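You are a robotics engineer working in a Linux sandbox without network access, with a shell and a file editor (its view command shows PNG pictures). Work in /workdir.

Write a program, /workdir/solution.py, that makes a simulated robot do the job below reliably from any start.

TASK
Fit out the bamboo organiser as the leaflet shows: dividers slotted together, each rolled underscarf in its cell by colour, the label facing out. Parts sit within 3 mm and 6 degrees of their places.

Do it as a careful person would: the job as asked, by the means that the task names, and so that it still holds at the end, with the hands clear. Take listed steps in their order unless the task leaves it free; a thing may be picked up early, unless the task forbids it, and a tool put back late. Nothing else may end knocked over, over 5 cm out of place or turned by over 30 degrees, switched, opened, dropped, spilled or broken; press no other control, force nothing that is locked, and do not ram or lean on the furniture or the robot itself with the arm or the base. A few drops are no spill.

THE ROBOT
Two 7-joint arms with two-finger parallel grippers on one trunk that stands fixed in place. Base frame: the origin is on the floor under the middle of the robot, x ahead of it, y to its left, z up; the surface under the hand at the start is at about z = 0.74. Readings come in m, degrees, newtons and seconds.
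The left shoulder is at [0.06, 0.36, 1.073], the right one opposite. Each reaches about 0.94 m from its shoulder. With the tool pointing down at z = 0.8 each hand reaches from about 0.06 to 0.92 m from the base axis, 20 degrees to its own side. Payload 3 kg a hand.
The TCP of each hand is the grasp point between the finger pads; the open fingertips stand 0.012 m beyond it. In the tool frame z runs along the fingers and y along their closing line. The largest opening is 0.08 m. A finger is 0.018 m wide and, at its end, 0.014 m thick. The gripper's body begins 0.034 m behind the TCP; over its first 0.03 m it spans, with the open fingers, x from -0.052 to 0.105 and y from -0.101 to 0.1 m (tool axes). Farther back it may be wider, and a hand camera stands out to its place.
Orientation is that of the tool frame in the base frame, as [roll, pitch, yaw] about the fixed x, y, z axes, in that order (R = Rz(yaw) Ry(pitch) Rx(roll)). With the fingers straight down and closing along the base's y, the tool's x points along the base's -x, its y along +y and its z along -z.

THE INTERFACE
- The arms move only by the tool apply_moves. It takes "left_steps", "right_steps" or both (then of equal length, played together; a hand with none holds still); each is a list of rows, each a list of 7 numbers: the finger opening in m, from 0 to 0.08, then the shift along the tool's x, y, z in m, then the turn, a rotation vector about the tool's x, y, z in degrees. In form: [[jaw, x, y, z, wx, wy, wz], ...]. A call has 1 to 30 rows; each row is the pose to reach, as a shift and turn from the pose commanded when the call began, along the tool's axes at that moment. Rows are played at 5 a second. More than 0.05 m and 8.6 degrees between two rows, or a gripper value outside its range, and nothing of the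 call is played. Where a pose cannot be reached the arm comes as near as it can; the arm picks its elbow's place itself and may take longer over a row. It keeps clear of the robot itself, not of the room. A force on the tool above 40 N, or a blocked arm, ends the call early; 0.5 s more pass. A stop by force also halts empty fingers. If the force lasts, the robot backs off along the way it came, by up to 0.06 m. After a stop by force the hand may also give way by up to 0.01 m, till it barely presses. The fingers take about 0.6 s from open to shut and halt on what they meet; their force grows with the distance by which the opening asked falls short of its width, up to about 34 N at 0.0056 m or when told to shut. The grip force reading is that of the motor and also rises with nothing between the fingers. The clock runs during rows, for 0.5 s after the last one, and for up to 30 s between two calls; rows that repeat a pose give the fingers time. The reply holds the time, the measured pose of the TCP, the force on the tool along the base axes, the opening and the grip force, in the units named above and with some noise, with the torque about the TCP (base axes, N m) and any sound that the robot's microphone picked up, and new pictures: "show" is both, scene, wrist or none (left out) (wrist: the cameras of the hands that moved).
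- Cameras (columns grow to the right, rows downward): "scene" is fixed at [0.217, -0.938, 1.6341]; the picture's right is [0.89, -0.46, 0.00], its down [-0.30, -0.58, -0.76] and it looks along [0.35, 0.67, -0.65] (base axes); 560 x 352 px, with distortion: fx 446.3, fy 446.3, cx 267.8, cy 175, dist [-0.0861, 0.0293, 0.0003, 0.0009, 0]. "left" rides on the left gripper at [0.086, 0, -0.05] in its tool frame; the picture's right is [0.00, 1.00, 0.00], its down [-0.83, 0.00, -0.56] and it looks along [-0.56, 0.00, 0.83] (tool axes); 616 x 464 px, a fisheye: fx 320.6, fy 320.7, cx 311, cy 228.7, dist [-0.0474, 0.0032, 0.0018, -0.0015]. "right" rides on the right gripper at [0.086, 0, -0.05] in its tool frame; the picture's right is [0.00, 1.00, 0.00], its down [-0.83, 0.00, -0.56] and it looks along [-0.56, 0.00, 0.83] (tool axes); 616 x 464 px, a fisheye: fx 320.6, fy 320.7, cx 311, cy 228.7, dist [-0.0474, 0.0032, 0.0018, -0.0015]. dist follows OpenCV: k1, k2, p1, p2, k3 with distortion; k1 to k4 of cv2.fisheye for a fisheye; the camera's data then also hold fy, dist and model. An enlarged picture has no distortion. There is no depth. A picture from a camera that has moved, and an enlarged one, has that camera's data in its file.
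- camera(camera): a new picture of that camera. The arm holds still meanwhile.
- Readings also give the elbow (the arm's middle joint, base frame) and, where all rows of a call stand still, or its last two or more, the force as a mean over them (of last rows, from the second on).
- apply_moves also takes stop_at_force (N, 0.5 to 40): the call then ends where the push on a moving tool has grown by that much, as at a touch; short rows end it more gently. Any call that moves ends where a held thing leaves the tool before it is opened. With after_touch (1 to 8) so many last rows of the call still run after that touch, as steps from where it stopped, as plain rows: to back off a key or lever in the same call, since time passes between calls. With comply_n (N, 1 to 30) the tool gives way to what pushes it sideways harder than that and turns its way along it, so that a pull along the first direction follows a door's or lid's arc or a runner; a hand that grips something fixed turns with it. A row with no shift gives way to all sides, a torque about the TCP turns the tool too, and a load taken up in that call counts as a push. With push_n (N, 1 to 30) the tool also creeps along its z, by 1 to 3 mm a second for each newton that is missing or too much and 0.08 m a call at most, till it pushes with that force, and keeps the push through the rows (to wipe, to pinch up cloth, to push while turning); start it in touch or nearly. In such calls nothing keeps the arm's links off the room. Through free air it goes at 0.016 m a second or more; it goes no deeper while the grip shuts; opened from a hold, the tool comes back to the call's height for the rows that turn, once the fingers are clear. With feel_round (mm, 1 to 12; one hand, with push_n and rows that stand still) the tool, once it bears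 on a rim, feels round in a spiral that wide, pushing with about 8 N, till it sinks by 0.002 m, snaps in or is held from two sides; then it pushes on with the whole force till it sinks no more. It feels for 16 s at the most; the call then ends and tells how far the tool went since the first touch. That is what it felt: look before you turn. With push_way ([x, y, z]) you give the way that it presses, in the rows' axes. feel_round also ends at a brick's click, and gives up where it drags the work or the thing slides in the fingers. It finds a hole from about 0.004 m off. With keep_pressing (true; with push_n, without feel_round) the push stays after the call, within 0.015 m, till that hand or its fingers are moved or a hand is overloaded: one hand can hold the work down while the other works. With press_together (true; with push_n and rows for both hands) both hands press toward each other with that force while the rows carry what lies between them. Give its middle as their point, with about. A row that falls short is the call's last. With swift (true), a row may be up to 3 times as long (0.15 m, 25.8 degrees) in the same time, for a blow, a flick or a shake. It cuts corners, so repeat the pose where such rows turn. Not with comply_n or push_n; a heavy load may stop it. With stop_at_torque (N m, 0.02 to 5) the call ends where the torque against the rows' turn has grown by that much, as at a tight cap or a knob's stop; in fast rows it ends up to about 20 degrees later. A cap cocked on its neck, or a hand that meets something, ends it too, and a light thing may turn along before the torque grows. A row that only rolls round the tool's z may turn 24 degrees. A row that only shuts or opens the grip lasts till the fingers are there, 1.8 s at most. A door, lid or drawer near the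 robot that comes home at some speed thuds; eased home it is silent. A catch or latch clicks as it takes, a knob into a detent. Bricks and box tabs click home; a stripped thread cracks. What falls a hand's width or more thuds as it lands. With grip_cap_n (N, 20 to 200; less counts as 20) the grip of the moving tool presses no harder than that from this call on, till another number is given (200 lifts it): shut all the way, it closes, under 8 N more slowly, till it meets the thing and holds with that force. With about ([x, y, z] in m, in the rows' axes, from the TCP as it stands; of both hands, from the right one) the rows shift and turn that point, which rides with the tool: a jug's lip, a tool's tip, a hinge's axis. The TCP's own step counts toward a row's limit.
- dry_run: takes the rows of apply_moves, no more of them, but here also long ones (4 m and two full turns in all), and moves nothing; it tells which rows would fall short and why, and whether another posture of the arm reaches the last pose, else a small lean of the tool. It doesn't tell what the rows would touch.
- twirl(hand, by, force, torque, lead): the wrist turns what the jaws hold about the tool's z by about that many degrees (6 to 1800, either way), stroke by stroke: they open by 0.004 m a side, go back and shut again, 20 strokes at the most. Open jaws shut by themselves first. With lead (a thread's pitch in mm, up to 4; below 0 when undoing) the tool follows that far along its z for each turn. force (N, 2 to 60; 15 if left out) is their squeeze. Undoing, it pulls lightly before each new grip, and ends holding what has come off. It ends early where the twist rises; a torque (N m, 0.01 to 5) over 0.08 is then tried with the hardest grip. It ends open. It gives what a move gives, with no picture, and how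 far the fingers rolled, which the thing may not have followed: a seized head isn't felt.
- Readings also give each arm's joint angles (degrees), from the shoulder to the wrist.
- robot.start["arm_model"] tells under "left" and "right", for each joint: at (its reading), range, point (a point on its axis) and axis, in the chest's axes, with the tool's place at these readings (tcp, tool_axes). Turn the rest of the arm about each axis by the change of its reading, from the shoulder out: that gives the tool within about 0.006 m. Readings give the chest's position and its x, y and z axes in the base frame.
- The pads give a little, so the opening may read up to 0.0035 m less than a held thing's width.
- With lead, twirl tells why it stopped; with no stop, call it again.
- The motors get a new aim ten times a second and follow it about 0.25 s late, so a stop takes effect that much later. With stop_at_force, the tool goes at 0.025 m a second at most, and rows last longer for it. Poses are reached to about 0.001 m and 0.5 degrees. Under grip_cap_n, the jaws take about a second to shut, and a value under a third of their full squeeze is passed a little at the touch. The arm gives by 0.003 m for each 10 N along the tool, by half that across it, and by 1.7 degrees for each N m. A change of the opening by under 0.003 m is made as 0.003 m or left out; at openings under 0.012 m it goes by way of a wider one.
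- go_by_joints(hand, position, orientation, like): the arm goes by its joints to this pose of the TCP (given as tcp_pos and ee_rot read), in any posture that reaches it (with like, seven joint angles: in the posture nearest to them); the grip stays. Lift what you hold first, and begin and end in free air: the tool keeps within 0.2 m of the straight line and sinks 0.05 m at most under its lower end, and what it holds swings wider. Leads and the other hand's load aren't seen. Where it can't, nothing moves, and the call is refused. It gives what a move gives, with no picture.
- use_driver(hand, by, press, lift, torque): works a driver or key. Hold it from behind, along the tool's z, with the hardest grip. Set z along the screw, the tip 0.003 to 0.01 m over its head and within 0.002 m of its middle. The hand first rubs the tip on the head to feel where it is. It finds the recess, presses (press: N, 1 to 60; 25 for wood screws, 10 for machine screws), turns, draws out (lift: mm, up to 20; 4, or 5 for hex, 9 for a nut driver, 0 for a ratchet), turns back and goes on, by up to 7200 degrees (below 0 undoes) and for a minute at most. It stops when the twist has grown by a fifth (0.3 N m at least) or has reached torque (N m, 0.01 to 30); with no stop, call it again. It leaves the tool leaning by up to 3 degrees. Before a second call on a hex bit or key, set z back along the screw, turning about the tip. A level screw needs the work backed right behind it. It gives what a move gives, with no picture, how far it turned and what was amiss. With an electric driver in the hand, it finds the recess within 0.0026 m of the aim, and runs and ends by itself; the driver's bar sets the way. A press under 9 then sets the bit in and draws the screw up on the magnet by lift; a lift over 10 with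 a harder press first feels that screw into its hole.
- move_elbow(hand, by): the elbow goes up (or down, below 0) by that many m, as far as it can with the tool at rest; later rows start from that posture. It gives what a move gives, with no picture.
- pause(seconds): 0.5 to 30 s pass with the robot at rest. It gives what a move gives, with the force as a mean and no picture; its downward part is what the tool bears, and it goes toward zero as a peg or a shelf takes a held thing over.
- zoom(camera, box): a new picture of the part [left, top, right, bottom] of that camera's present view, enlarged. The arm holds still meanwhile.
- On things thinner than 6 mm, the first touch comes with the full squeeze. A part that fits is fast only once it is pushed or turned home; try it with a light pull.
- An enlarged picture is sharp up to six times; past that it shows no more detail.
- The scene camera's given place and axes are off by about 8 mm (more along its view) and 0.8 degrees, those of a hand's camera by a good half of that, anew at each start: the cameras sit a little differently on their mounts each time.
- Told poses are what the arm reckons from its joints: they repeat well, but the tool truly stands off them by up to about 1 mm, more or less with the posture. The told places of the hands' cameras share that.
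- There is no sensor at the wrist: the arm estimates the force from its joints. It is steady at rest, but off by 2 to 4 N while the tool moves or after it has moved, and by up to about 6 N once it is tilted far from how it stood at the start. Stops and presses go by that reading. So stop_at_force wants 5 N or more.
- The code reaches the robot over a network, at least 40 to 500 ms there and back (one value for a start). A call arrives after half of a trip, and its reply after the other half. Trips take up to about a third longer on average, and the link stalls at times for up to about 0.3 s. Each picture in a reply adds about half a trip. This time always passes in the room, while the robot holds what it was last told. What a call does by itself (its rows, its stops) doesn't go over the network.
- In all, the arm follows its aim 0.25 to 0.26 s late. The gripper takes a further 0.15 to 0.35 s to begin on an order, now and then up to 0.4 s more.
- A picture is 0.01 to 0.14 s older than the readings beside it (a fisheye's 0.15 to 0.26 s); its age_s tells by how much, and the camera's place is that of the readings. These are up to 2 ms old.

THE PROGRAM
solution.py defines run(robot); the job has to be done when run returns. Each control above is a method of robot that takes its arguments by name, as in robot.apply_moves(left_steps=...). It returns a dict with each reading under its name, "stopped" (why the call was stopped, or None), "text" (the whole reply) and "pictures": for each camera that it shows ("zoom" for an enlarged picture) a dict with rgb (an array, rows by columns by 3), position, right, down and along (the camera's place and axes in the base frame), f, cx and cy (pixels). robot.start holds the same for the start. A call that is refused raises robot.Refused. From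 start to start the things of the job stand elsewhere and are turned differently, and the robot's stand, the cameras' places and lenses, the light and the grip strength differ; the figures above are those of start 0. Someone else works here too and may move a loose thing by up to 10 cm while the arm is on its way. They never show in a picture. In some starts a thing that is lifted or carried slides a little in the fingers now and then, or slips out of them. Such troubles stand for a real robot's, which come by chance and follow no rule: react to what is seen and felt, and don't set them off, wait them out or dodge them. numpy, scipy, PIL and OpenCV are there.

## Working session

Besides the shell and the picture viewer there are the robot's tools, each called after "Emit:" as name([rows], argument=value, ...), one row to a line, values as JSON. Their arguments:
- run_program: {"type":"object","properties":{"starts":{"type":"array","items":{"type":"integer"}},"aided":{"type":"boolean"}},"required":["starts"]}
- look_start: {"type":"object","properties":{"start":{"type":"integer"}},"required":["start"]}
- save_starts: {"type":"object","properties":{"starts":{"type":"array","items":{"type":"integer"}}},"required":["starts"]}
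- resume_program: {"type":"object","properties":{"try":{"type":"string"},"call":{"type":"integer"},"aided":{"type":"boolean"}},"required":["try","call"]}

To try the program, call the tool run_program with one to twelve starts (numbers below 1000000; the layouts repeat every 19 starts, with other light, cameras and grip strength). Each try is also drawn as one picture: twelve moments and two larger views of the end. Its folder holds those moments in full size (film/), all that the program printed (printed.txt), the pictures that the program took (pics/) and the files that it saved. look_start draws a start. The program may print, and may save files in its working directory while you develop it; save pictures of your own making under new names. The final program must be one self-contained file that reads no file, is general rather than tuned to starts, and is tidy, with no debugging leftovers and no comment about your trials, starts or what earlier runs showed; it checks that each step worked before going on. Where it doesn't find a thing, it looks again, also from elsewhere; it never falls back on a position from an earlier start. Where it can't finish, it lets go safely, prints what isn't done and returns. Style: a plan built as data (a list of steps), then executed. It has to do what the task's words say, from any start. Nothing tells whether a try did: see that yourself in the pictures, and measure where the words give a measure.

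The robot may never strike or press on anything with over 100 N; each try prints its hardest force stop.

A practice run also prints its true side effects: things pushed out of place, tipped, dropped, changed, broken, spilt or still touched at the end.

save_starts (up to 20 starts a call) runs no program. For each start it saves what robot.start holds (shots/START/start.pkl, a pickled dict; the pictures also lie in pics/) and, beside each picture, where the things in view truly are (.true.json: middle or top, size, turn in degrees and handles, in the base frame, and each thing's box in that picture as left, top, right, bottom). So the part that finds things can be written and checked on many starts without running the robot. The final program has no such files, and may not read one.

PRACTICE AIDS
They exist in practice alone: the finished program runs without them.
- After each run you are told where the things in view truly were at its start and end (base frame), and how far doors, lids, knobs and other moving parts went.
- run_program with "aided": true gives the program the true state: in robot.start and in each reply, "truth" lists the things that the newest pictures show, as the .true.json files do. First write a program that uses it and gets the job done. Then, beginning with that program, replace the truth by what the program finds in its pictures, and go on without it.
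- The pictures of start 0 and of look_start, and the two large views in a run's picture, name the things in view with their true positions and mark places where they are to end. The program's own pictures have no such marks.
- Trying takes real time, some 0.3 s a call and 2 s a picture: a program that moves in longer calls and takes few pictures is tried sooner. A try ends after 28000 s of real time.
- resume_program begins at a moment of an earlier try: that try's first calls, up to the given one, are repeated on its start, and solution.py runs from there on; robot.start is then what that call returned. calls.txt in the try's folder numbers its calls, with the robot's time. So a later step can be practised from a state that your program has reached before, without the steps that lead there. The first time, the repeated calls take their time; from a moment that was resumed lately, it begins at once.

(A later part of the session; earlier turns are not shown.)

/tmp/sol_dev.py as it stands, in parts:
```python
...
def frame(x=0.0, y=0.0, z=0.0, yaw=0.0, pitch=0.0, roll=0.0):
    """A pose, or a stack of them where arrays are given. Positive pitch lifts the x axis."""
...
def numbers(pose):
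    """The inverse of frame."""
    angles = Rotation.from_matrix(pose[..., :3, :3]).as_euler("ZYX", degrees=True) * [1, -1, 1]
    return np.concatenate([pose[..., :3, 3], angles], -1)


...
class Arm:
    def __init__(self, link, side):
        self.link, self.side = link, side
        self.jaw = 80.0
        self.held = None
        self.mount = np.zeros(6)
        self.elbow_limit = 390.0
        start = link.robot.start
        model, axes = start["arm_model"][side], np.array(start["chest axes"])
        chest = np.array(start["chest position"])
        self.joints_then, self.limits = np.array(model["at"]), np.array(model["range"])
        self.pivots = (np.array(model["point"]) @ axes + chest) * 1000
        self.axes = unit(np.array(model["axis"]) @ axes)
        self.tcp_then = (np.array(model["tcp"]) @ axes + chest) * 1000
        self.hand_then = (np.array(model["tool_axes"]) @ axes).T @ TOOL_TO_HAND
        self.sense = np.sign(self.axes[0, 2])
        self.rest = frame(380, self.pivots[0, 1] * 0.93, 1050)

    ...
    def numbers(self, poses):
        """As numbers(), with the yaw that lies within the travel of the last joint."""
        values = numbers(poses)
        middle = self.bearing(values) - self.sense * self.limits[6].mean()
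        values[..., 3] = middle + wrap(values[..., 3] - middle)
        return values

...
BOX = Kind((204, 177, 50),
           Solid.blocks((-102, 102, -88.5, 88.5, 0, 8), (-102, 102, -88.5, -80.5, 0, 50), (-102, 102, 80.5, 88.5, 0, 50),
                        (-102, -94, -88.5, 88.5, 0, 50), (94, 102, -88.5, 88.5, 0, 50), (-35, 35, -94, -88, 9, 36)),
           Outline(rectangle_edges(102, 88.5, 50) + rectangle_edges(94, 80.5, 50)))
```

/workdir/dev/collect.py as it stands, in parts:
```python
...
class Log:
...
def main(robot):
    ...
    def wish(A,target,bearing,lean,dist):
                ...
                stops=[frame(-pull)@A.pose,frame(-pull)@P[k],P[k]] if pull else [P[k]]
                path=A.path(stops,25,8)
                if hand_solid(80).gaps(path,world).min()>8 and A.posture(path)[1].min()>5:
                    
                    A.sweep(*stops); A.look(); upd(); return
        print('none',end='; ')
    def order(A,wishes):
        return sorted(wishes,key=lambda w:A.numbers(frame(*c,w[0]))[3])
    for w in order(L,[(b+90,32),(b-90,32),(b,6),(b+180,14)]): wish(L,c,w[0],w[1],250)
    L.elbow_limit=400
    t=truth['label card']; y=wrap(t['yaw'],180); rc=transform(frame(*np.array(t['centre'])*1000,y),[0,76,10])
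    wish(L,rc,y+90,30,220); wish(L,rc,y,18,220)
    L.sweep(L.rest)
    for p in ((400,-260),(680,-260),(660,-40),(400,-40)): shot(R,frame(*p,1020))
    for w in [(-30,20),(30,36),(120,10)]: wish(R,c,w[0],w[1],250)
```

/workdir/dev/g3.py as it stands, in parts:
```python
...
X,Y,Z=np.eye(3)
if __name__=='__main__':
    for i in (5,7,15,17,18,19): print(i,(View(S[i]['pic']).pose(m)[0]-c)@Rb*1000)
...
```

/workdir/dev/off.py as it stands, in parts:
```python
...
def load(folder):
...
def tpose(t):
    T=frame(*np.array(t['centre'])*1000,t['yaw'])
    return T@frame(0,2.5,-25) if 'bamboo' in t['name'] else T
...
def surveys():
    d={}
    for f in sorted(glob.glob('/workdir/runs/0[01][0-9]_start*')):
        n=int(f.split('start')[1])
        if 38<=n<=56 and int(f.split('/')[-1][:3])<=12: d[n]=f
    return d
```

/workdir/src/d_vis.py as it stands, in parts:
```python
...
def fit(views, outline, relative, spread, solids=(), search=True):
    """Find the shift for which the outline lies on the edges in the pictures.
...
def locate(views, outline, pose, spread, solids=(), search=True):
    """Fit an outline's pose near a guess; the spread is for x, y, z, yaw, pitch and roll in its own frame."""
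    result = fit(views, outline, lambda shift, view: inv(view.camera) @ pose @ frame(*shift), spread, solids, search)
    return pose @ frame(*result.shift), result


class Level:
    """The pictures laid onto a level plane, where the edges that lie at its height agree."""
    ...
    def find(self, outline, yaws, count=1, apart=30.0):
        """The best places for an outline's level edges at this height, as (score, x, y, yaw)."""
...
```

View /tmp/m.png

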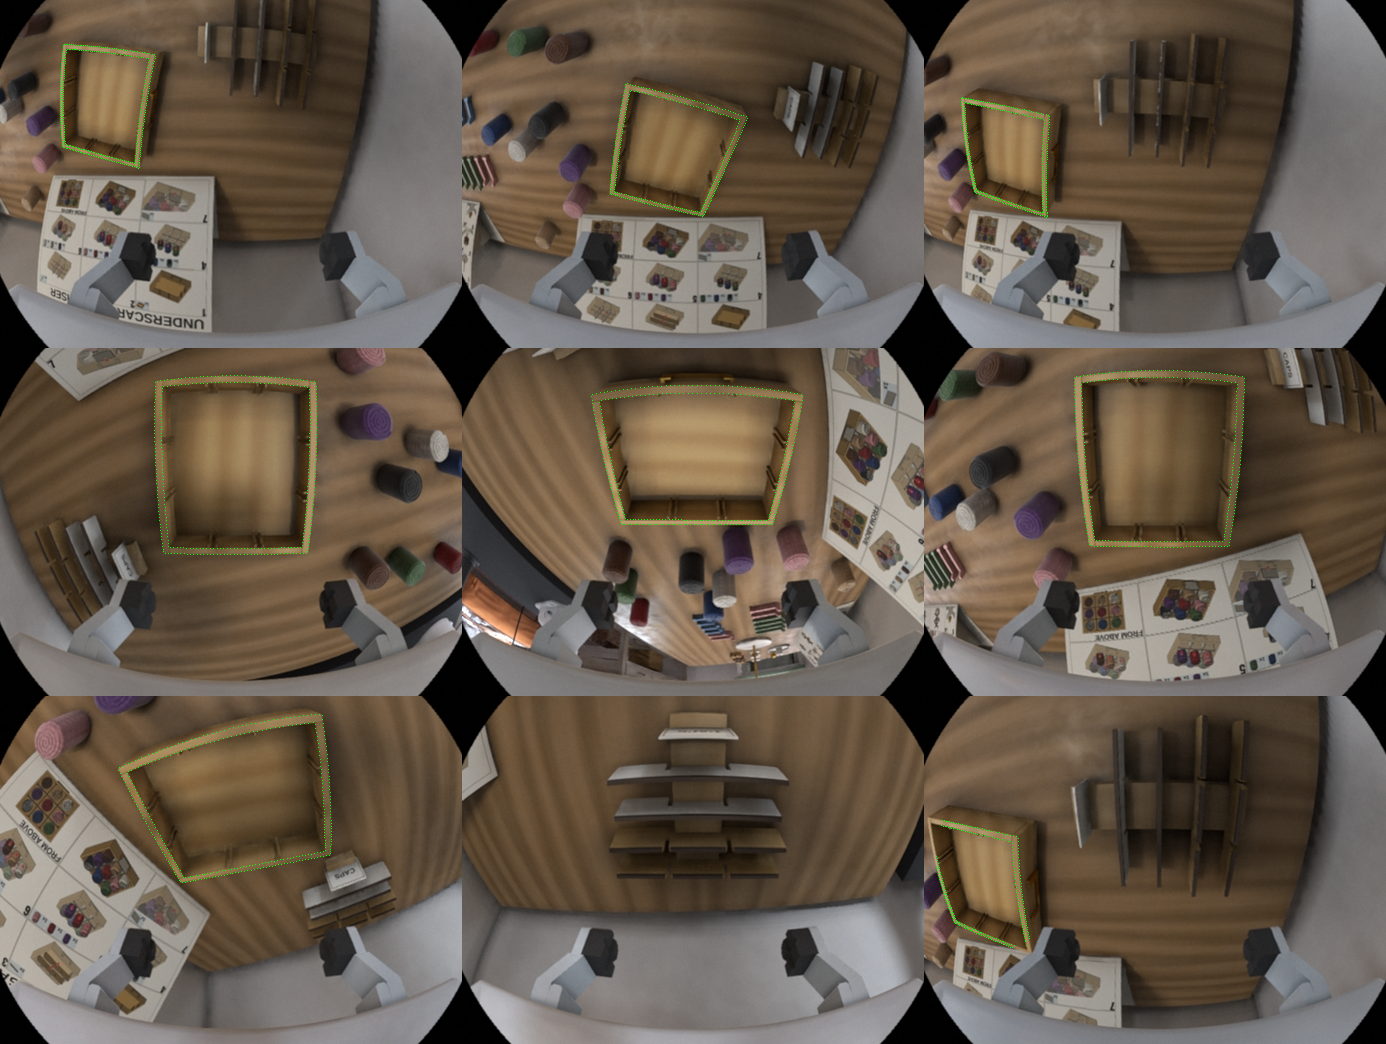

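```bash
cd /workdir/dev && cat > t2.py <<'E'
from off import *
def calibrate(arm,views,B):
    each=[locate([u],BOX.outline,B,(10,10,6,1.5,0,0)) for u in views]
    good=[(u,T) for u,(T,r) in zip(views,each) if r.support>0.7 and r.count>200]
    rows=np.vstack([np.c_[np.eye(3),-u.told[:3,:3]] for u,_ in good]+[np.c_[np.zeros((3,3)),0.1*np.eye(3)]])
    sol=np.linalg.lstsq(rows,np.r_[np.concatenate([T[:3,3] for _,T in good]),0,0,0],rcond=None)[0]
    B=B.copy(); B[:3,3]=sol[:3]; arm.mount=np.r_[sol[3:],0,0,0]
    for sp,se in (((3,3,3,.6,.6,.6,2,2,2,1),True),((8,8,8,1,1,1,5,5,5,1),False),((8,8,8,1,1,1,5,5,5,1),False)):
        m0=arm.mount.copy()
        r=fit(views,BOX.outline,lambda s,u:inv(u.told@frame(*(m0+s[:6])))@B@frame(*s[6:]),sp,search=se)
        arm.mount=m0+r.shift[:6]; B=B@frame(*r.shift[6:])
    return B,r
if __name__=='__main__':
  for n,f in sorted(surveys().items()):
    for mode in ('tcp','cam'):
        link,A,V,truth=load(f)
        tb=tpose([t for t in truth if 'bamboo' in t['name']][0])
        if mode=='cam':
            for u in V['left']+V['right']: u.told[:3,3]=u.pic['position']*1000
        _,x,y,yaw=Level(V['left'][:3],790,(380,920,-180,400)).find(BOX.outline,np.arange(0,180,2.0))[0]; B=frame(x,y,740,yaw)
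        for s in A:
            B,r=calibrate(A[s],V[s],B)
            res=np.array([numbers(inv(B)@T)[:3] for T,r in [locate([u],BOX.outline,B,(2,2,2,1,0,0),search=False) for u in V[s]] if r.count>200])
            print(n,mode,s[0],A[s].mount,numbers(inv(tb)@B)[:4],round(r.support,2),r.error[:6],'rms',np.sqrt((res**2).mean(0)))
E
python3 t2.py
```

```text
38 tcp l [-1.75  2.95 -5.12 -0.07  0.11 -0.33] [ 1.28  1.35 -0.03 -0.03] 0.95 [0.2  0.31 0.26 0.03 0.04 0.05] rms [0.33 0.34 0.61]
38 tcp r [ 0.71 -8.58 -3.22 -0.34 -0.14 -0.23] [ 0.64  0.74 -0.74 -0.11] 0.88 [0.24 0.38 0.44 0.03 0.04 0.05] rms [0.1  0.55 0.35]
38 cam l [-1.44  2.18 -4.67 -0.16  0.16 -0.43] [ 0.38  1.14 -0.42  0.03] 0.95 [0.21 0.32 0.26 0.03 0.04 0.05] rms [0.19 0.17 0.33]
38 cam r [ 0.78 -8.44 -3.16 -0.36 -0.15 -0.23] [ 0.39  0.64  0.58 -0.1 ] 0.9 [0.26 0.39 0.44 0.03 0.05 0.05] rms [0.13 0.42 0.3 ]
39 tcp l [ 0.92 -6.28 -4.49 -0.14 -0.04 -0.42] [ -1.19   0.16  -0.14 179.67] 0.97 [0.21 0.35 0.26 0.03 0.04 0.06] rms [0.12 0.31 0.29]
39 tcp r [ 0.42  5.87 -0.27 -0.1  -0.49 -0.37] [ -0.26   0.5   -0.19 179.7 ] 0.96 [0.21 0.35 0.37 0.03 0.04 0.05] rms [0.07 0.27 0.14]
39 cam l [ 1.09 -7.06 -3.06 -0.15 -0.02 -0.42] [ -1.83  -0.19  -1.4  179.68] 0.97 [0.21 0.34 0.26 0.03 0.04 0.05] rms [0.1  0.27 0.25]
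39 cam r [ 0.24  7.54 -0.75 -0.11 -0.53 -0.35] [ -0.51   0.52   1.63 179.73] 0.96 [0.22 0.35 0.36 0.03 0.04 0.05] rms [0.1  0.28 0.2 ]
40 tcp l [-2.32  0.86 -9.13  0.14 -0.55 -0.4 ] [  0.08   0.43  -0.72 179.64] 0.96 [0.21 0.26 0.23 0.03 0.04 0.04] rms [0.11 0.16 0.1 ]
40 tcp r [ 1.62  0.73 -1.96  0.11  0.18 -0.35] [  0.28   0.01  -0.28 179.62] 0.94 [0.2  0.38 0.4  0.03 0.03 0.05] rms [0.15 0.42 0.3 ]
40 cam l [-2.21  1.25 -8.77  0.14 -0.53 -0.33] [  0.64   0.01  -0.7  179.63] 0.95 [0.21 0.26 0.23 0.03 0.04 0.04] rms [0.16 0.17 0.1 ]
40 cam r [ 1.85  0.41 -1.58  0.13  0.24 -0.39] [  0.66  -0.17   0.74 179.57] 0.93 [0.19 0.37 0.39 0.03 0.03 0.05] rms [0.13 0.49 0.22]
42 tcp l [ 3.17 -1.7  -3.62 -0.06  0.21 -0.63] [   0.05    0.22   -0.96 -179.91] 0.97 [0.2  0.27 0.25 0.03 0.04 0.04] rms [0.27 0.14 0.17]
42 tcp r [ -2.8   -3.2  -11.94  -0.19   0.38  -0.27] [  1.25  -0.08   0.39 179.97] 0.92 [0.21 0.48 0.53 0.03 0.04 0.05] rms [0.16 0.17 0.25]
42 cam l [ 3.26 -1.94 -3.06 -0.11  0.21 -0.65] [  -0.48    1.03   -1.23 -179.85] 0.97 [0.21 0.27 0.25 0.03 0.04 0.04] rms [0.24 0.2  0.23]
42 cam r [ -3.13  -2.99 -11.26  -0.16   0.32  -0.22] [  0.87   0.28   1.34 179.95] 0.92 [0.21 0.47 0.51 0.03 0.04 0.05] rms [0.11 0.24 0.24]
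```

```bash
cd /workdir && python3 - <<'E'
s=open('/workdir/dev/collect.py').read()
s=s.replace("[(b+90,32),(b-90,32),(b,6),(b+180,14)]): wish(L,c,w[0],w[1],250)","[(b+90,36,220),(b-90,36,220),(b,6,200),(b+180,14,190)]): wish(L,c,*w)")
s=s.replace("for w in [(-30,20),(30,36),(120,10)]: wish(R,c,w[0],w[1],250)","for w in [(-30,20,200),(30,36,230),(120,10,200)]: wish(R,c,*w)")
s=s.replace("wish(L,rc,y+90,30,220); wish(L,rc,y,18,220)","wish(L,rc,y+90,42,220); wish(L,rc,y,24,190)")
open('/workdir/dev/collect.py','w').write(s)
E
cat src/[a-d]_*.py dev/collect.py > solution.py && python3 -c "import solution"
```

```text
(no output)
```

Emit:
run_program(starts=[41,43,44,45,46,47,48,49,50,51,54,56], aided=true)

```text
start 41: the program ran to its end; ended at 59 s after 33 calls; force stops 0; side effects: none; picture: runs/011_start41/film.png
truly, at the start (base frame, m): bamboo organiser middle [0.665, 0.054, 0.765], turned -14.0 degrees; long divider middle [0.681, 0.4, 0.765], turned 20.0 degrees; short divider middle [0.708, 0.329, 0.765], turned 20.0 degrees; long divider middle [0.694, 0.365, 0.765], turned 20.0 degrees; short divider middle [0.721, 0.293, 0.765], turned 20.0 degrees; label card middle [0.734, 0.258, 0.768], turned 20.0 degrees; rolled underscarf middle [0.684, -0.252, 0.774], turned 77.0 degrees; rolled underscarf middle [0.764, -0.357, 0.774], turned 82.0 degrees; rolled underscarf middle [0.565, -0.164, 0.774], turned 165.0 degrees; rolled underscarf middle [0.8, -0.136, 0.774], turned -132.0 degrees; rolled underscarf middle [0.569, -0.347, 0.774], turned 73.0 degrees; rolled underscarf middle [0.656, -0.127, 0.774], turned 2.0 degrees; rolled underscarf middle [0.569, -0.241, 0.774], turned -19.0 degrees; rolled underscarf middle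 [0.659, -0.348, 0.774], turned 1.0 degrees; rolled underscarf middle [0.796, -0.231, 0.774], turned 110.0 degrees; short arm middle [0.624, -0.415, 0.754], turned 0.0 degrees
truly, at the end (base frame, m): bamboo organiser middle [0.665, 0.054, 0.765], turned -14.0 degrees; long divider middle [0.681, 0.4, 0.765], turned 20.0 degrees; short divider middle [0.708, 0.329, 0.765], turned 20.0 degrees; long divider middle [0.694, 0.365, 0.765], turned 20.0 degrees; short divider middle [0.721, 0.293, 0.765], turned 20.0 degrees; label card middle [0.734, 0.258, 0.768], turned 20.0 degrees; rolled underscarf middle [0.684, -0.252, 0.774], turned 77.0 degrees; rolled underscarf middle [0.764, -0.357, 0.774], turned 82.0 degrees; rolled underscarf middle [0.565, -0.164, 0.774], turned 165.0 degrees; rolled underscarf middle [0.8, -0.136, 0.774], turned -132.0 degrees; rolled underscarf middle [0.569, -0.347, 0.774], turned 73.0 degrees; rolled underscarf middle [0.656, -0.127, 0.774], turned 2.0 degrees; rolled underscarf middle [0.569, -0.241, 0.774], turned -19.0 degrees; rolled underscarf middle [0.659, -0.348, 0.774], turned 1.0 degrees; rolled underscarf middle [0.796, -0.231, 0.774], turned 110.0 degrees; divider rack middle [0.708, 0.329, 0.748], turned -70.0 degrees

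start 43: the program ran to its end; ended at 61 s after 33 calls; force stops 0; side effects: none; picture: runs/011_start43/film.png
truly, at the start (base frame, m): bamboo organiser middle [0.714, 0.072, 0.765], turned -24.0 degrees; long divider middle [0.725, 0.385, 0.765], turned -12.0 degrees; short divider middle [0.709, 0.311, 0.765], turned -12.0 degrees; long divider middle [0.717, 0.348, 0.765], turned -12.0 degrees; short divider middle [0.701, 0.274, 0.765], turned -12.0 degrees; label card middle [0.692, 0.237, 0.768], turned -12.0 degrees; rolled underscarf middle [0.587, -0.245, 0.774], turned 91.0 degrees; rolled underscarf middle [0.844, -0.278, 0.774], turned 155.0 degrees; rolled underscarf middle [0.412, -0.015, 0.774], turned 32.0 degrees; rolled underscarf middle [0.798, -0.103, 0.774], turned -111.0 degrees; rolled underscarf middle [0.568, -0.342, 0.774], turned -134.0 degrees; rolled underscarf middle [0.655, -0.137, 0.774], turned -50.0 degrees; rolled underscarf middle [0.508, -0.16, 0.774], turned -33.0 degrees; rolled underscarf middle [0.715, -0.29, 0.774], turned 27.0 degrees; rolled underscarf middle [0.753, -0.182, 0.774], turned 141.0 degrees; short arm middle [0.574, -0.415, 0.754], turned 0.0 degrees
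truly, at the end (base frame, m): bamboo organiser middle [0.714, 0.072, 0.765], turned -24.0 degrees; long divider middle [0.725, 0.385, 0.765], turned -12.0 degrees; short divider middle [0.709, 0.311, 0.765], turned -12.0 degrees; long divider middle [0.717, 0.348, 0.765], turned -12.0 degrees; short divider middle [0.701, 0.274, 0.765], turned -12.0 degrees; label card middle [0.692, 0.237, 0.768], turned -12.0 degrees; rolled underscarf middle [0.587, -0.245, 0.774], turned 91.0 degrees; rolled underscarf middle [0.844, -0.278, 0.774], turned 155.0 degrees; rolled underscarf middle [0.412, -0.015, 0.774], turned 32.0 degrees; rolled underscarf middle [0.798, -0.103, 0.774], turned -111.0 degrees; rolled underscarf middle [0.568, -0.342, 0.774], turned -134.0 degrees; rolled underscarf middle [0.655, -0.137, 0.774], turned -50.0 degrees; rolled underscarf middle [0.508, -0.16, 0.774], turned -33.0 degrees; rolled underscarf middle [0.715, -0.29, 0.774], turned 27.0 degrees; rolled underscarf middle [0.753, -0.182, 0.774], turned 141.0 degrees; divider rack middle [0.709, 0.311, 0.748], turned -102.0 degrees

start 44: the program ran to its end; ended at 60 s after 33 calls; force stops 0; side effects: none; picture: runs/011_start44/film.png
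truly, at the start (base frame, m): bamboo organiser middle [0.709, 0.055, 0.765], turned 150.0 degrees; long divider middle [0.698, 0.411, 0.765], turned 8.0 degrees; short divider middle [0.708, 0.336, 0.765], turned 8.0 degrees; long divider middle [0.703, 0.374, 0.765], turned 8.0 degrees; short divider middle [0.714, 0.298, 0.765], turned 8.0 degrees; label card middle [0.719, 0.261, 0.768], turned 8.0 degrees; rolled underscarf middle [0.682, -0.215, 0.774], turned 91.0 degrees; rolled underscarf middle [0.829, -0.301, 0.774], turned -105.0 degrees; rolled underscarf middle [0.502, -0.12, 0.774], turned -92.0 degrees; rolled underscarf middle [0.776, -0.123, 0.774], turned 24.0 degrees; rolled underscarf middle [0.492, -0.225, 0.774], turned -97.0 degrees; rolled underscarf middle [0.63, -0.123, 0.774], turned -74.0 degrees; rolled underscarf middle [0.582, -0.211, 0.774], turned 20.0 degrees; rolled underscarf middle [0.605, -0.296, 0.774], turned -119.0 degrees; rolled underscarf middle [0.808, -0.197, 0.774], turned -1.0 degrees; short arm middle [0.574, -0.415, 0.754], turned 0.0 degrees
truly, at the end (base frame, m): bamboo organiser middle [0.709, 0.055, 0.765], turned 150.0 degrees; long divider middle [0.698, 0.411, 0.765], turned 8.0 degrees; short divider middle [0.708, 0.336, 0.765], turned 8.0 degrees; long divider middle [0.703, 0.374, 0.765], turned 8.0 degrees; short divider middle [0.714, 0.298, 0.765], turned 8.0 degrees; label card middle [0.719, 0.261, 0.768], turned 8.0 degrees; rolled underscarf middle [0.682, -0.215, 0.774], turned 91.0 degrees; rolled underscarf middle [0.829, -0.301, 0.774], turned -105.0 degrees; rolled underscarf middle [0.502, -0.12, 0.774], turned -92.0 degrees; rolled underscarf middle [0.776, -0.123, 0.774], turned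 24.0 degrees; rolled underscarf middle [0.492, -0.225, 0.774], turned -97.0 degrees; rolled underscarf middle [0.63, -0.123, 0.774], turned -74.0 degrees; rolled underscarf middle [0.582, -0.211, 0.774], turned 20.0 degrees; rolled underscarf middle [0.605, -0.296, 0.774], turned -119.0 degrees; rolled underscarf middle [0.808, -0.197, 0.774], turned -1.0 degrees; organiser leaflet middle [0.969, 0.045, 0.873], turned -90.0 degrees

start 45: the program ran to its end; ended at 69 s after 33 calls; force stops 0; side effects: none; picture: runs/011_start45/film.png
truly, at the start (base frame, m): bamboo organiser middle [0.613, 0.15, 0.765], turned 81.0 degrees; long divider middle [0.503, 0.502, 0.765], turned -8.0 degrees; short divider middle [0.492, 0.426, 0.765], turned -8.0 degrees; long divider middle [0.498, 0.464, 0.765], turned -8.0 degrees; short divider middle [0.487, 0.389, 0.765], turned -8.0 degrees; label card middle [0.482, 0.351, 0.768], turned -8.0 degrees; rolled underscarf middle [0.584, -0.163, 0.774], turned 72.0 degrees; rolled underscarf middle [0.722, -0.26, 0.774], turned 3.0 degrees; rolled underscarf middle [0.44, -0.004, 0.774], turned -169.0 degrees; rolled underscarf middle [0.786, -0.036, 0.774], turned -118.0 degrees; rolled underscarf middle [0.505, -0.22, 0.774], turned -113.0 degrees; rolled underscarf middle [0.631, -0.069, 0.774], turned 176.0 degrees; rolled underscarf middle [0.462, -0.127, 0.774], turned -90.0 degrees; rolled underscarf middle [0.604, -0.276, 0.774], turned 176.0 degrees; rolled underscarf middle [0.769, -0.149, 0.774], turned -136.0 degrees; divider rack middle [0.492, 0.426, 0.748], turned -98.0 degrees
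truly, at the end (base frame, m): bamboo organiser middle [0.613, 0.15, 0.765], turned 81.0 degrees; long divider middle [0.503, 0.502, 0.765], turned -8.0 degrees; short divider middle [0.492, 0.426, 0.765], turned -8.0 degrees; long divider middle [0.498, 0.464, 0.765], turned -8.0 degrees; short divider middle [0.487, 0.389, 0.765], turned -8.0 degrees; label card middle [0.482, 0.351, 0.768], turned -8.0 degrees; rolled underscarf middle [0.584, -0.163, 0.774], turned 72.0 degrees; rolled underscarf middle [0.722, -0.26, 0.774], turned 3.0 degrees; rolled underscarf middle [0.44, -0.004, 0.774], turned -169.0 degrees; rolled underscarf middle [0.786, -0.036, 0.774], turned -118.0 degrees; rolled underscarf middle [0.505, -0.22, 0.774], turned -113.0 degrees; rolled underscarf middle [0.631, -0.069, 0.774], turned 176.0 degrees; rolled underscarf middle [0.462, -0.127, 0.774], turned -90.0 degrees; rolled underscarf middle [0.604, -0.276, 0.774], turned 176.0 degrees; rolled underscarf middle [0.769, -0.149, 0.774], turned -136.0 degrees; organiser leaflet middle [0.884, 0.242, 0.873], turned -95.0 degrees

start 46: the program ran to its end; ended at 67 s after 33 calls; force stops 0; side effects: none; picture: runs/011_start46/film.png
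truly, at the start (base frame, m): bamboo organiser middle [0.713, 0.158, 0.765], turned -86.0 degrees; long divider middle [0.733, 0.459, 0.765], turned -35.0 degrees; short divider middle [0.689, 0.396, 0.765], turned -35.0 degrees; long divider middle [0.711, 0.427, 0.765], turned -35.0 degrees; short divider middle [0.668, 0.365, 0.765], turned -35.0 degrees; label card middle [0.646, 0.334, 0.768], turned -35.0 degrees; rolled underscarf middle [0.59, -0.088, 0.774], turned 146.0 degrees; rolled underscarf middle [0.767, -0.196, 0.774], turned 105.0 degrees; rolled underscarf middle [0.548, 0.1, 0.774], turned 87.0 degrees; rolled underscarf middle [0.786, -0.026, 0.774], turned -147.0 degrees; rolled underscarf middle [0.392, -0.19, 0.774], turned -102.0 degrees; rolled underscarf middle [0.708, -0.006, 0.774], turned -23.0 degrees; rolled underscarf middle [0.394, -0.04, 0.774], turned -139.0 degrees; rolled underscarf middle [0.683, -0.246, 0.774], turned -162.0 degrees; rolled underscarf middle [0.678, -0.124, 0.774], turned 36.0 degrees; divider rack middle [0.689, 0.396, 0.748], turned -125.0 degrees
truly, at the end (base frame, m): bamboo organiser middle [0.713, 0.158, 0.765], turned -86.0 degrees; long divider middle [0.733, 0.459, 0.765], turned -35.0 degrees; short divider middle [0.689, 0.396, 0.765], turned -35.0 degrees; long divider middle [0.711, 0.427, 0.765], turned -35.0 degrees; short divider middle [0.668, 0.365, 0.765], turned -35.0 degrees; label card middle [0.646, 0.334, 0.768], turned -35.0 degrees; rolled underscarf middle [0.59, -0.088, 0.774], turned 146.0 degrees; rolled underscarf middle [0.767, -0.196, 0.774], turned 105.0 degrees; rolled underscarf middle [0.548, 0.1, 0.774], turned 87.0 degrees; rolled underscarf middle [0.786,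 -0.026, 0.774], turned -147.0 degrees; rolled underscarf middle [0.392, -0.19, 0.774], turned -102.0 degrees; rolled underscarf middle [0.708, -0.006, 0.774], turned -23.0 degrees; rolled underscarf middle [0.394, -0.04, 0.774], turned -139.0 degrees; rolled underscarf middle [0.683, -0.246, 0.774], turned -162.0 degrees; rolled underscarf middle [0.678, -0.124, 0.774], turned 36.0 degrees; divider rack middle [0.689, 0.396, 0.748], turned -125.0 degrees

start 47: the program ran to its end; ended at 60 s after 33 calls; force stops 0; side effects: none; picture: runs/011_start47/film.png
truly, at the start (base frame, m): bamboo organiser middle [0.632, 0.031, 0.765], turned -101.0 degrees; long divider middle [0.646, 0.328, 0.765], turned -26.0 degrees; short divider middle [0.613, 0.26, 0.765], turned -26.0 degrees; long divider middle [0.63, 0.294, 0.765], turned -26.0 degrees; short divider middle [0.597, 0.225, 0.765], turned -26.0 degrees; label card middle [0.58, 0.191, 0.768], turned -26.0 degrees; rolled underscarf middle [0.716, -0.231, 0.774], turned -10.0 degrees; rolled underscarf middle [0.905, -0.236, 0.774], turned 125.0 degrees; rolled underscarf middle [0.579, -0.142, 0.774], turned -167.0 degrees; rolled underscarf middle [0.751, -0.147, 0.774], turned -56.0 degrees; rolled underscarf middle [0.553, -0.349, 0.774], turned -26.0 degrees; rolled underscarf middle [0.654, -0.152, 0.774], turned -26.0 degrees; rolled underscarf middle [0.464, -0.109, 0.774], turned -147.0 degrees; rolled underscarf middle [0.591, -0.237, 0.774], turned -95.0 degrees; rolled underscarf middle [0.816, -0.234, 0.774], turned 47.0 degrees; divider rack middle [0.613, 0.26, 0.748], turned -116.0 degrees
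truly, at the end (base frame, m): bamboo organiser middle [0.632, 0.031, 0.765], turned -101.0 degrees; long divider middle [0.646, 0.328, 0.765], turned -26.0 degrees; short divider middle [0.613, 0.26, 0.765], turned -26.0 degrees; long divider middle [0.63, 0.294, 0.765], turned -26.0 degrees; short divider middle [0.597, 0.225, 0.765], turned -26.0 degrees; label card middle [0.58, 0.191, 0.768], turned -26.0 degrees; rolled underscarf middle [0.716, -0.231, 0.774], turned -10.0 degrees; rolled underscarf middle [0.905, -0.236, 0.774], turned 125.0 degrees; rolled underscarf middle [0.579, -0.142, 0.774], turned -167.0 degrees; rolled underscarf middle [0.751, -0.147, 0.774], turned -56.0 degrees; rolled underscarf middle [0.553, -0.349, 0.774], turned -26.0 degrees; rolled underscarf middle [0.654, -0.152, 0.774], turned -26.0 degrees; rolled underscarf middle [0.464, -0.109, 0.774], turned -147.0 degrees; rolled underscarf middle [0.591, -0.237, 0.774], turned -95.0 degrees; rolled underscarf middle [0.816, -0.234, 0.774], turned 47.0 degrees; divider rack middle [0.613, 0.26, 0.748], turned -116.0 degrees

start 48: the program ran to its end; ended at 62 s after 33 calls; force stops 0; side effects: none; picture: runs/011_start48/film.png
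truly, at the start (base frame, m): bamboo organiser middle [0.736, 0.075, 0.765], turned -19.0 degrees; long divider middle [0.725, 0.406, 0.765], turned 26.0 degrees; short divider middle [0.758, 0.338, 0.765], turned 26.0 degrees; long divider middle [0.742, 0.372, 0.765], turned 26.0 degrees; short divider middle [0.775, 0.303, 0.765], turned 26.0 degrees; label card middle [0.792, 0.269, 0.768], turned 26.0 degrees; rolled underscarf middle [0.698, -0.212, 0.774], turned 60.0 degrees; rolled underscarf middle [0.886, -0.321, 0.774], turned -91.0 degrees; rolled underscarf middle [0.563, -0.079, 0.774], turned -180.0 degrees; rolled underscarf middle [0.834, -0.123, 0.774], turned -3.0 degrees; rolled underscarf middle [0.497, -0.226, 0.774], turned 135.0 degrees; rolled underscarf middle [0.673, -0.137, 0.774], turned 169.0 degrees; rolled underscarf middle [0.604, -0.182, 0.774], turned 102.0 degrees; rolled underscarf middle [0.763, -0.298, 0.774], turned 91.0 degrees; rolled underscarf middle [0.778, -0.21, 0.774], turned 14.0 degrees; short arm middle [0.624, -0.415, 0.754], turned 0.0 degrees
truly, at the end (base frame, m): bamboo organiser middle [0.736, 0.075, 0.765], turned -19.0 degrees; long divider middle [0.725, 0.406, 0.765], turned 26.0 degrees; short divider middle [0.758, 0.338, 0.765], turned 26.0 degrees; long divider middle [0.742, 0.372, 0.765], turned 26.0 degrees; short divider middle [0.775, 0.303, 0.765], turned 26.0 degrees; label card middle [0.792, 0.269, 0.768], turned 26.0 degrees; rolled underscarf middle [0.698, -0.212, 0.774], turned 60.0 degrees; rolled underscarf middle [0.886, -0.321, 0.774], turned -91.0 degrees; rolled underscarf middle [0.563, -0.079, 0.774], turned -180.0 degrees; rolled underscarf middle [0.834, -0.123, 0.774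], turned -3.0 degrees; rolled underscarf middle [0.497, -0.226, 0.774], turned 135.0 degrees; rolled underscarf middle [0.673, -0.137, 0.774], turned 169.0 degrees; rolled underscarf middle [0.604, -0.182, 0.774], turned 102.0 degrees; rolled underscarf middle [0.763, -0.298, 0.774], turned 91.0 degrees; rolled underscarf middle [0.778, -0.21, 0.774], turned 14.0 degrees; divider rack middle [0.758, 0.338, 0.748], turned -64.0 degrees

start 49: the program ran to its end; ended at 65 s after 35 calls; force stops 0; side effects: none; picture: runs/011_start49/film.png
truly, at the start (base frame, m): bamboo organiser middle [0.554, 0.056, 0.765], turned 108.0 degrees; long divider middle [0.578, 0.401, 0.765], turned 19.0 degrees; short divider middle [0.602, 0.329, 0.765], turned 19.0 degrees; long divider middle [0.59, 0.365, 0.765], turned 19.0 degrees; short divider middle [0.615, 0.293, 0.765], turned 19.0 degrees; label card middle [0.627, 0.257, 0.768], turned 19.0 degrees; rolled underscarf middle [0.618, -0.218, 0.774], turned 88.0 degrees; rolled underscarf middle [0.855, -0.203, 0.774], turned -110.0 degrees; rolled underscarf middle [0.506, -0.122, 0.774], turned -169.0 degrees; rolled underscarf middle [0.706, -0.134, 0.774], turned -33.0 degrees; rolled underscarf middle [0.498, -0.315, 0.774], turned 49.0 degrees; rolled underscarf middle [0.608, -0.13, 0.774], turned -8.0 degrees; rolled underscarf middle [0.46, -0.212, 0.774], turned 18.0 degrees; rolled underscarf middle [0.69, -0.359, 0.774], turned -116.0 degrees; rolled underscarf middle [0.708, -0.26, 0.774], turned 13.0 degrees; short arm middle [0.524, -0.415, 0.754], turned 0.0 degrees
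truly, at the end (base frame, m): bamboo organiser middle [0.554, 0.056, 0.765], turned 108.0 degrees; long divider middle [0.578, 0.401, 0.765], turned 19.0 degrees; short divider middle [0.602, 0.329, 0.765], turned 19.0 degrees; long divider middle [0.59, 0.365, 0.765], turned 19.0 degrees; short divider middle [0.615, 0.293, 0.765], turned 19.0 degrees; label card middle [0.627, 0.257, 0.768], turned 19.0 degrees; rolled underscarf middle [0.618, -0.218, 0.774], turned 88.0 degrees; rolled underscarf middle [0.855, -0.203, 0.774], turned -110.0 degrees; rolled underscarf middle [0.506, -0.122, 0.774], turned -169.0 degrees; rolled underscarf middle [0.706, -0.134, 0.774], turned -33.0 degrees; rolled underscarf middle [0.498, -0.315, 0.774], turned 49.0 degrees; rolled underscarf middle [0.608, -0.13, 0.774], turned -8.0 degrees; rolled underscarf middle [0.46, -0.212, 0.774], turned 18.0 degrees; rolled underscarf middle [0.69, -0.359, 0.774], turned -116.0 degrees; rolled underscarf middle [0.708, -0.26, 0.774], turned 13.0 degrees; divider rack middle [0.602, 0.329, 0.748], turned -71.0 degrees

start 50: the program ran to its end; ended at 64 s after 33 calls; force stops 0; side effects: none; picture: runs/011_start50/film.png
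truly, at the start (base frame, m): bamboo organiser middle [0.659, 0.074, 0.765], turned 170.0 degrees; long divider middle [0.609, 0.387, 0.765], turned 14.0 degrees; short divider middle [0.628, 0.313, 0.765], turned 14.0 degrees; long divider middle [0.618, 0.35, 0.765], turned 14.0 degrees; short divider middle [0.637, 0.276, 0.765], turned 14.0 degrees; label card middle [0.646, 0.24, 0.768], turned 14.0 degrees; rolled underscarf middle [0.587, -0.238, 0.774], turned 83.0 degrees; rolled underscarf middle [0.878, -0.209, 0.774], turned 0.0 degrees; rolled underscarf middle [0.567, -0.111, 0.774], turned 80.0 degrees; rolled underscarf middle [0.78, -0.098, 0.774], turned -161.0 degrees; rolled underscarf middle [0.47, -0.33, 0.774], turned 27.0 degrees; rolled underscarf middle [0.658, -0.148, 0.774], turned -35.0 degrees; rolled underscarf middle [0.384, -0.141, 0.774], turned 177.0 degrees; rolled underscarf middle [0.682, -0.334, 0.774], turned 29.0 degrees; rolled underscarf middle [0.663, -0.251, 0.774], turned 96.0 degrees; divider rack middle [0.628, 0.313, 0.748], turned -76.0 degrees
truly, at the end (base frame, m): bamboo organiser middle [0.659, 0.074, 0.765], turned 170.0 degrees; long divider middle [0.609, 0.387, 0.765], turned 14.0 degrees; short divider middle [0.628, 0.313, 0.765], turned 14.0 degrees; long divider middle [0.618, 0.35, 0.765], turned 14.0 degrees; short divider middle [0.637, 0.276, 0.765], turned 14.0 degrees; label card middle [0.646, 0.24, 0.768], turned 14.0 degrees; rolled underscarf middle [0.587, -0.238, 0.774], turned 83.0 degrees; rolled underscarf middle [0.878, -0.209, 0.774], turned 0.0 degrees; rolled underscarf middle [0.567, -0.111, 0.774], turned 80.0 degrees; rolled underscarf middle [0.78, -0.098, 0.774], turned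 -161.0 degrees; rolled underscarf middle [0.658, -0.148, 0.774], turned -35.0 degrees; rolled underscarf middle [0.384, -0.141, 0.774], turned 177.0 degrees; rolled underscarf middle [0.682, -0.334, 0.774], turned 29.0 degrees; rolled underscarf middle [0.663, -0.251, 0.774], turned 96.0 degrees; divider rack middle [0.628, 0.313, 0.748], turned -76.0 degrees; organiser leaflet middle [0.944, 0.107, 0.873], turned -93.0 degrees

start 51: the program ran to its end; ended at 64 s after 34 calls; force stops 0; side effects: none; picture: runs/011_start51/film.png
truly, at the start (base frame, m): bamboo organiser middle [0.672, 0.064, 0.765], turned 82.0 degrees; long divider middle [0.745, 0.406, 0.765], turned 17.0 degrees; short divider middle [0.767, 0.333, 0.765], turned 17.0 degrees; long divider middle [0.756, 0.37, 0.765], turned 17.0 degrees; short divider middle [0.778, 0.297, 0.765], turned 17.0 degrees; label card middle [0.789, 0.26, 0.768], turned 17.0 degrees; rolled underscarf middle [0.709, -0.188, 0.774], turned 80.0 degrees; rolled underscarf middle [0.796, -0.316, 0.774], turned 36.0 degrees; rolled underscarf middle [0.493, -0.16, 0.774], turned -65.0 degrees; rolled underscarf middle [0.714, -0.118, 0.774], turned -9.0 degrees; rolled underscarf middle [0.593, -0.323, 0.774], turned -21.0 degrees; rolled underscarf middle [0.6, -0.139, 0.774], turned 101.0 degrees; rolled underscarf middle [0.618, -0.216, 0.774], turned 20.0 degrees; rolled underscarf middle [0.711, -0.334, 0.774], turned 62.0 degrees; rolled underscarf middle [0.783, -0.193, 0.774], turned 64.0 degrees; medium arm middle [0.584, -0.635, 0.754], turned 0.0 degrees
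truly, at the end (base frame, m): bamboo organiser middle [0.672, 0.064, 0.765], turned 82.0 degrees; long divider middle [0.745, 0.406, 0.765], turned 17.0 degrees; short divider middle [0.767, 0.333, 0.765], turned 17.0 degrees; long divider middle [0.756, 0.37, 0.765], turned 17.0 degrees; short divider middle [0.778, 0.297, 0.765], turned 17.0 degrees; label card middle [0.789, 0.26, 0.768], turned 17.0 degrees; rolled underscarf middle [0.709, -0.188, 0.774], turned 80.0 degrees; rolled underscarf middle [0.796, -0.316, 0.774], turned 36.0 degrees; rolled underscarf middle [0.493, -0.16, 0.774], turned -65.0 degrees; rolled underscarf middle [0.714, -0.118, 0.774], turned -9.0 degrees; rolled underscarf middle [0.593, -0.323, 0.774], turned -21.0 degrees; rolled underscarf middle [0.6, -0.139, 0.774], turned 101.0 degrees; rolled underscarf middle [0.618, -0.216, 0.774], turned 20.0 degrees; rolled underscarf middle [0.711, -0.334, 0.774], turned 62.0 degrees; rolled underscarf middle [0.783, -0.193, 0.774], turned 64.0 degrees; divider rack middle [0.767, 0.333, 0.748], turned -73.0 degrees

start 54: the program ran to its end; ended at 72 s after 35 calls; force stops 0; side effects: none; picture: runs/011_start54/film.png
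truly, at the start (base frame, m): bamboo organiser middle [0.686, 0.165, 0.765], turned 25.0 degrees; long divider middle [0.727, 0.513, 0.765], turned -18.0 degrees; short divider middle [0.704, 0.44, 0.765], turned -18.0 degrees; long divider middle [0.716, 0.477, 0.765], turned -18.0 degrees; short divider middle [0.692, 0.404, 0.765], turned -18.0 degrees; label card middle [0.681, 0.368, 0.768], turned -18.0 degrees; rolled underscarf middle [0.771, -0.114, 0.774], turned 76.0 degrees; rolled underscarf middle [0.851, -0.227, 0.774], turned 129.0 degrees; rolled underscarf middle [0.623, -0.054, 0.774], turned -71.0 degrees; rolled underscarf middle [0.855, -0.06, 0.774], turned 142.0 degrees; rolled underscarf middle [0.575, -0.226, 0.774], turned -152.0 degrees; rolled underscarf middle [0.864, 0.046, 0.774], turned 92.0 degrees; rolled underscarf middle [0.496, -0.031, 0.774], turned -126.0 degrees; rolled underscarf middle [0.684, -0.135, 0.774], turned 108.0 degrees; rolled underscarf middle [0.756, -0.033, 0.774], turned -94.0 degrees; divider rack middle [0.704, 0.44, 0.748], turned -108.0 degrees
truly, at the end (base frame, m): bamboo organiser middle [0.686, 0.165, 0.765], turned 25.0 degrees; long divider middle [0.727, 0.513, 0.765], turned -18.0 degrees; short divider middle [0.704, 0.44, 0.765], turned -18.0 degrees; long divider middle [0.716, 0.477, 0.765], turned -18.0 degrees; short divider middle [0.692, 0.404, 0.765], turned -18.0 degrees; label card middle [0.681, 0.368, 0.768], turned -18.0 degrees; rolled underscarf middle [0.771, -0.114, 0.774], turned 76.0 degrees; rolled underscarf middle [0.851, -0.227, 0.774], turned 129.0 degrees; rolled underscarf middle [0.623, -0.054, 0.774], turned -71.0 degrees; rolled underscarf middle [0.855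, -0.06, 0.774], turned 142.0 degrees; rolled underscarf middle [0.575, -0.226, 0.774], turned -152.0 degrees; rolled underscarf middle [0.864, 0.046, 0.774], turned 92.0 degrees; rolled underscarf middle [0.496, -0.031, 0.774], turned -126.0 degrees; rolled underscarf middle [0.684, -0.135, 0.774], turned 108.0 degrees; rolled underscarf middle [0.756, -0.033, 0.774], turned -94.0 degrees; divider rack middle [0.704, 0.44, 0.748], turned -108.0 degrees

start 56: the program ran to its end; ended at 60 s after 32 calls; force stops 0; side effects: none; picture: runs/011_start56/film.png
truly, at the start (base frame, m): bamboo organiser middle [0.6, 0.063, 0.765], turned -98.0 degrees; long divider middle [0.686, 0.407, 0.765], turned -16.0 degrees; short divider middle [0.666, 0.334, 0.765], turned -16.0 degrees; long divider middle [0.676, 0.37, 0.765], turned -16.0 degrees; short divider middle [0.655, 0.297, 0.765], turned -16.0 degrees; label card middle [0.645, 0.26, 0.768], turned -16.0 degrees; rolled underscarf middle [0.576, -0.19, 0.774], turned 106.0 degrees; rolled underscarf middle [0.804, -0.311, 0.774], turned 98.0 degrees; rolled underscarf middle [0.474, -0.151, 0.774], turned -134.0 degrees; rolled underscarf middle [0.699, -0.1, 0.774], turned -13.0 degrees; rolled underscarf middle [0.542, -0.361, 0.774], turned -62.0 degrees; rolled underscarf middle [0.607, -0.115, 0.774], turned 65.0 degrees; rolled underscarf middle [0.327, -0.102, 0.774], turned 171.0 degrees; rolled underscarf middle [0.615, -0.314, 0.774], turned -14.0 degrees; rolled underscarf middle [0.672, -0.192, 0.774], turned 103.0 degrees; short arm middle [0.524, -0.415, 0.754], turned 0.0 degrees
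truly, at the end (base frame, m): bamboo organiser middle [0.6, 0.063, 0.765], turned -98.0 degrees; long divider middle [0.686, 0.407, 0.765], turned -16.0 degrees; short divider middle [0.666, 0.334, 0.765], turned -16.0 degrees; long divider middle [0.676, 0.37, 0.765], turned -16.0 degrees; short divider middle [0.655, 0.297, 0.765], turned -16.0 degrees; label card middle [0.645, 0.26, 0.768], turned -16.0 degrees; rolled underscarf middle [0.576, -0.19, 0.774], turned 106.0 degrees; rolled underscarf middle [0.804, -0.311, 0.774], turned 98.0 degrees; rolled underscarf middle [0.474, -0.151, 0.774], turned -134.0 degrees; rolled underscarf middle [0.699, -0.1, 0.774], turned -13.0 degrees; rolled underscarf middle [0.542, -0.361, 0.774], turned -62.0 degrees; rolled underscarf middle [0.607, -0.115, 0.774], turned 65.0 degrees; rolled underscarf middle [0.327, -0.102, 0.774], turned 171.0 degrees; rolled underscarf middle [0.615, -0.314, 0.774], turned -14.0 degrees; rolled underscarf middle [0.672, -0.192, 0.774], turned 103.0 degrees; divider rack middle [0.666, 0.334, 0.748], turned -106.0 degrees
```

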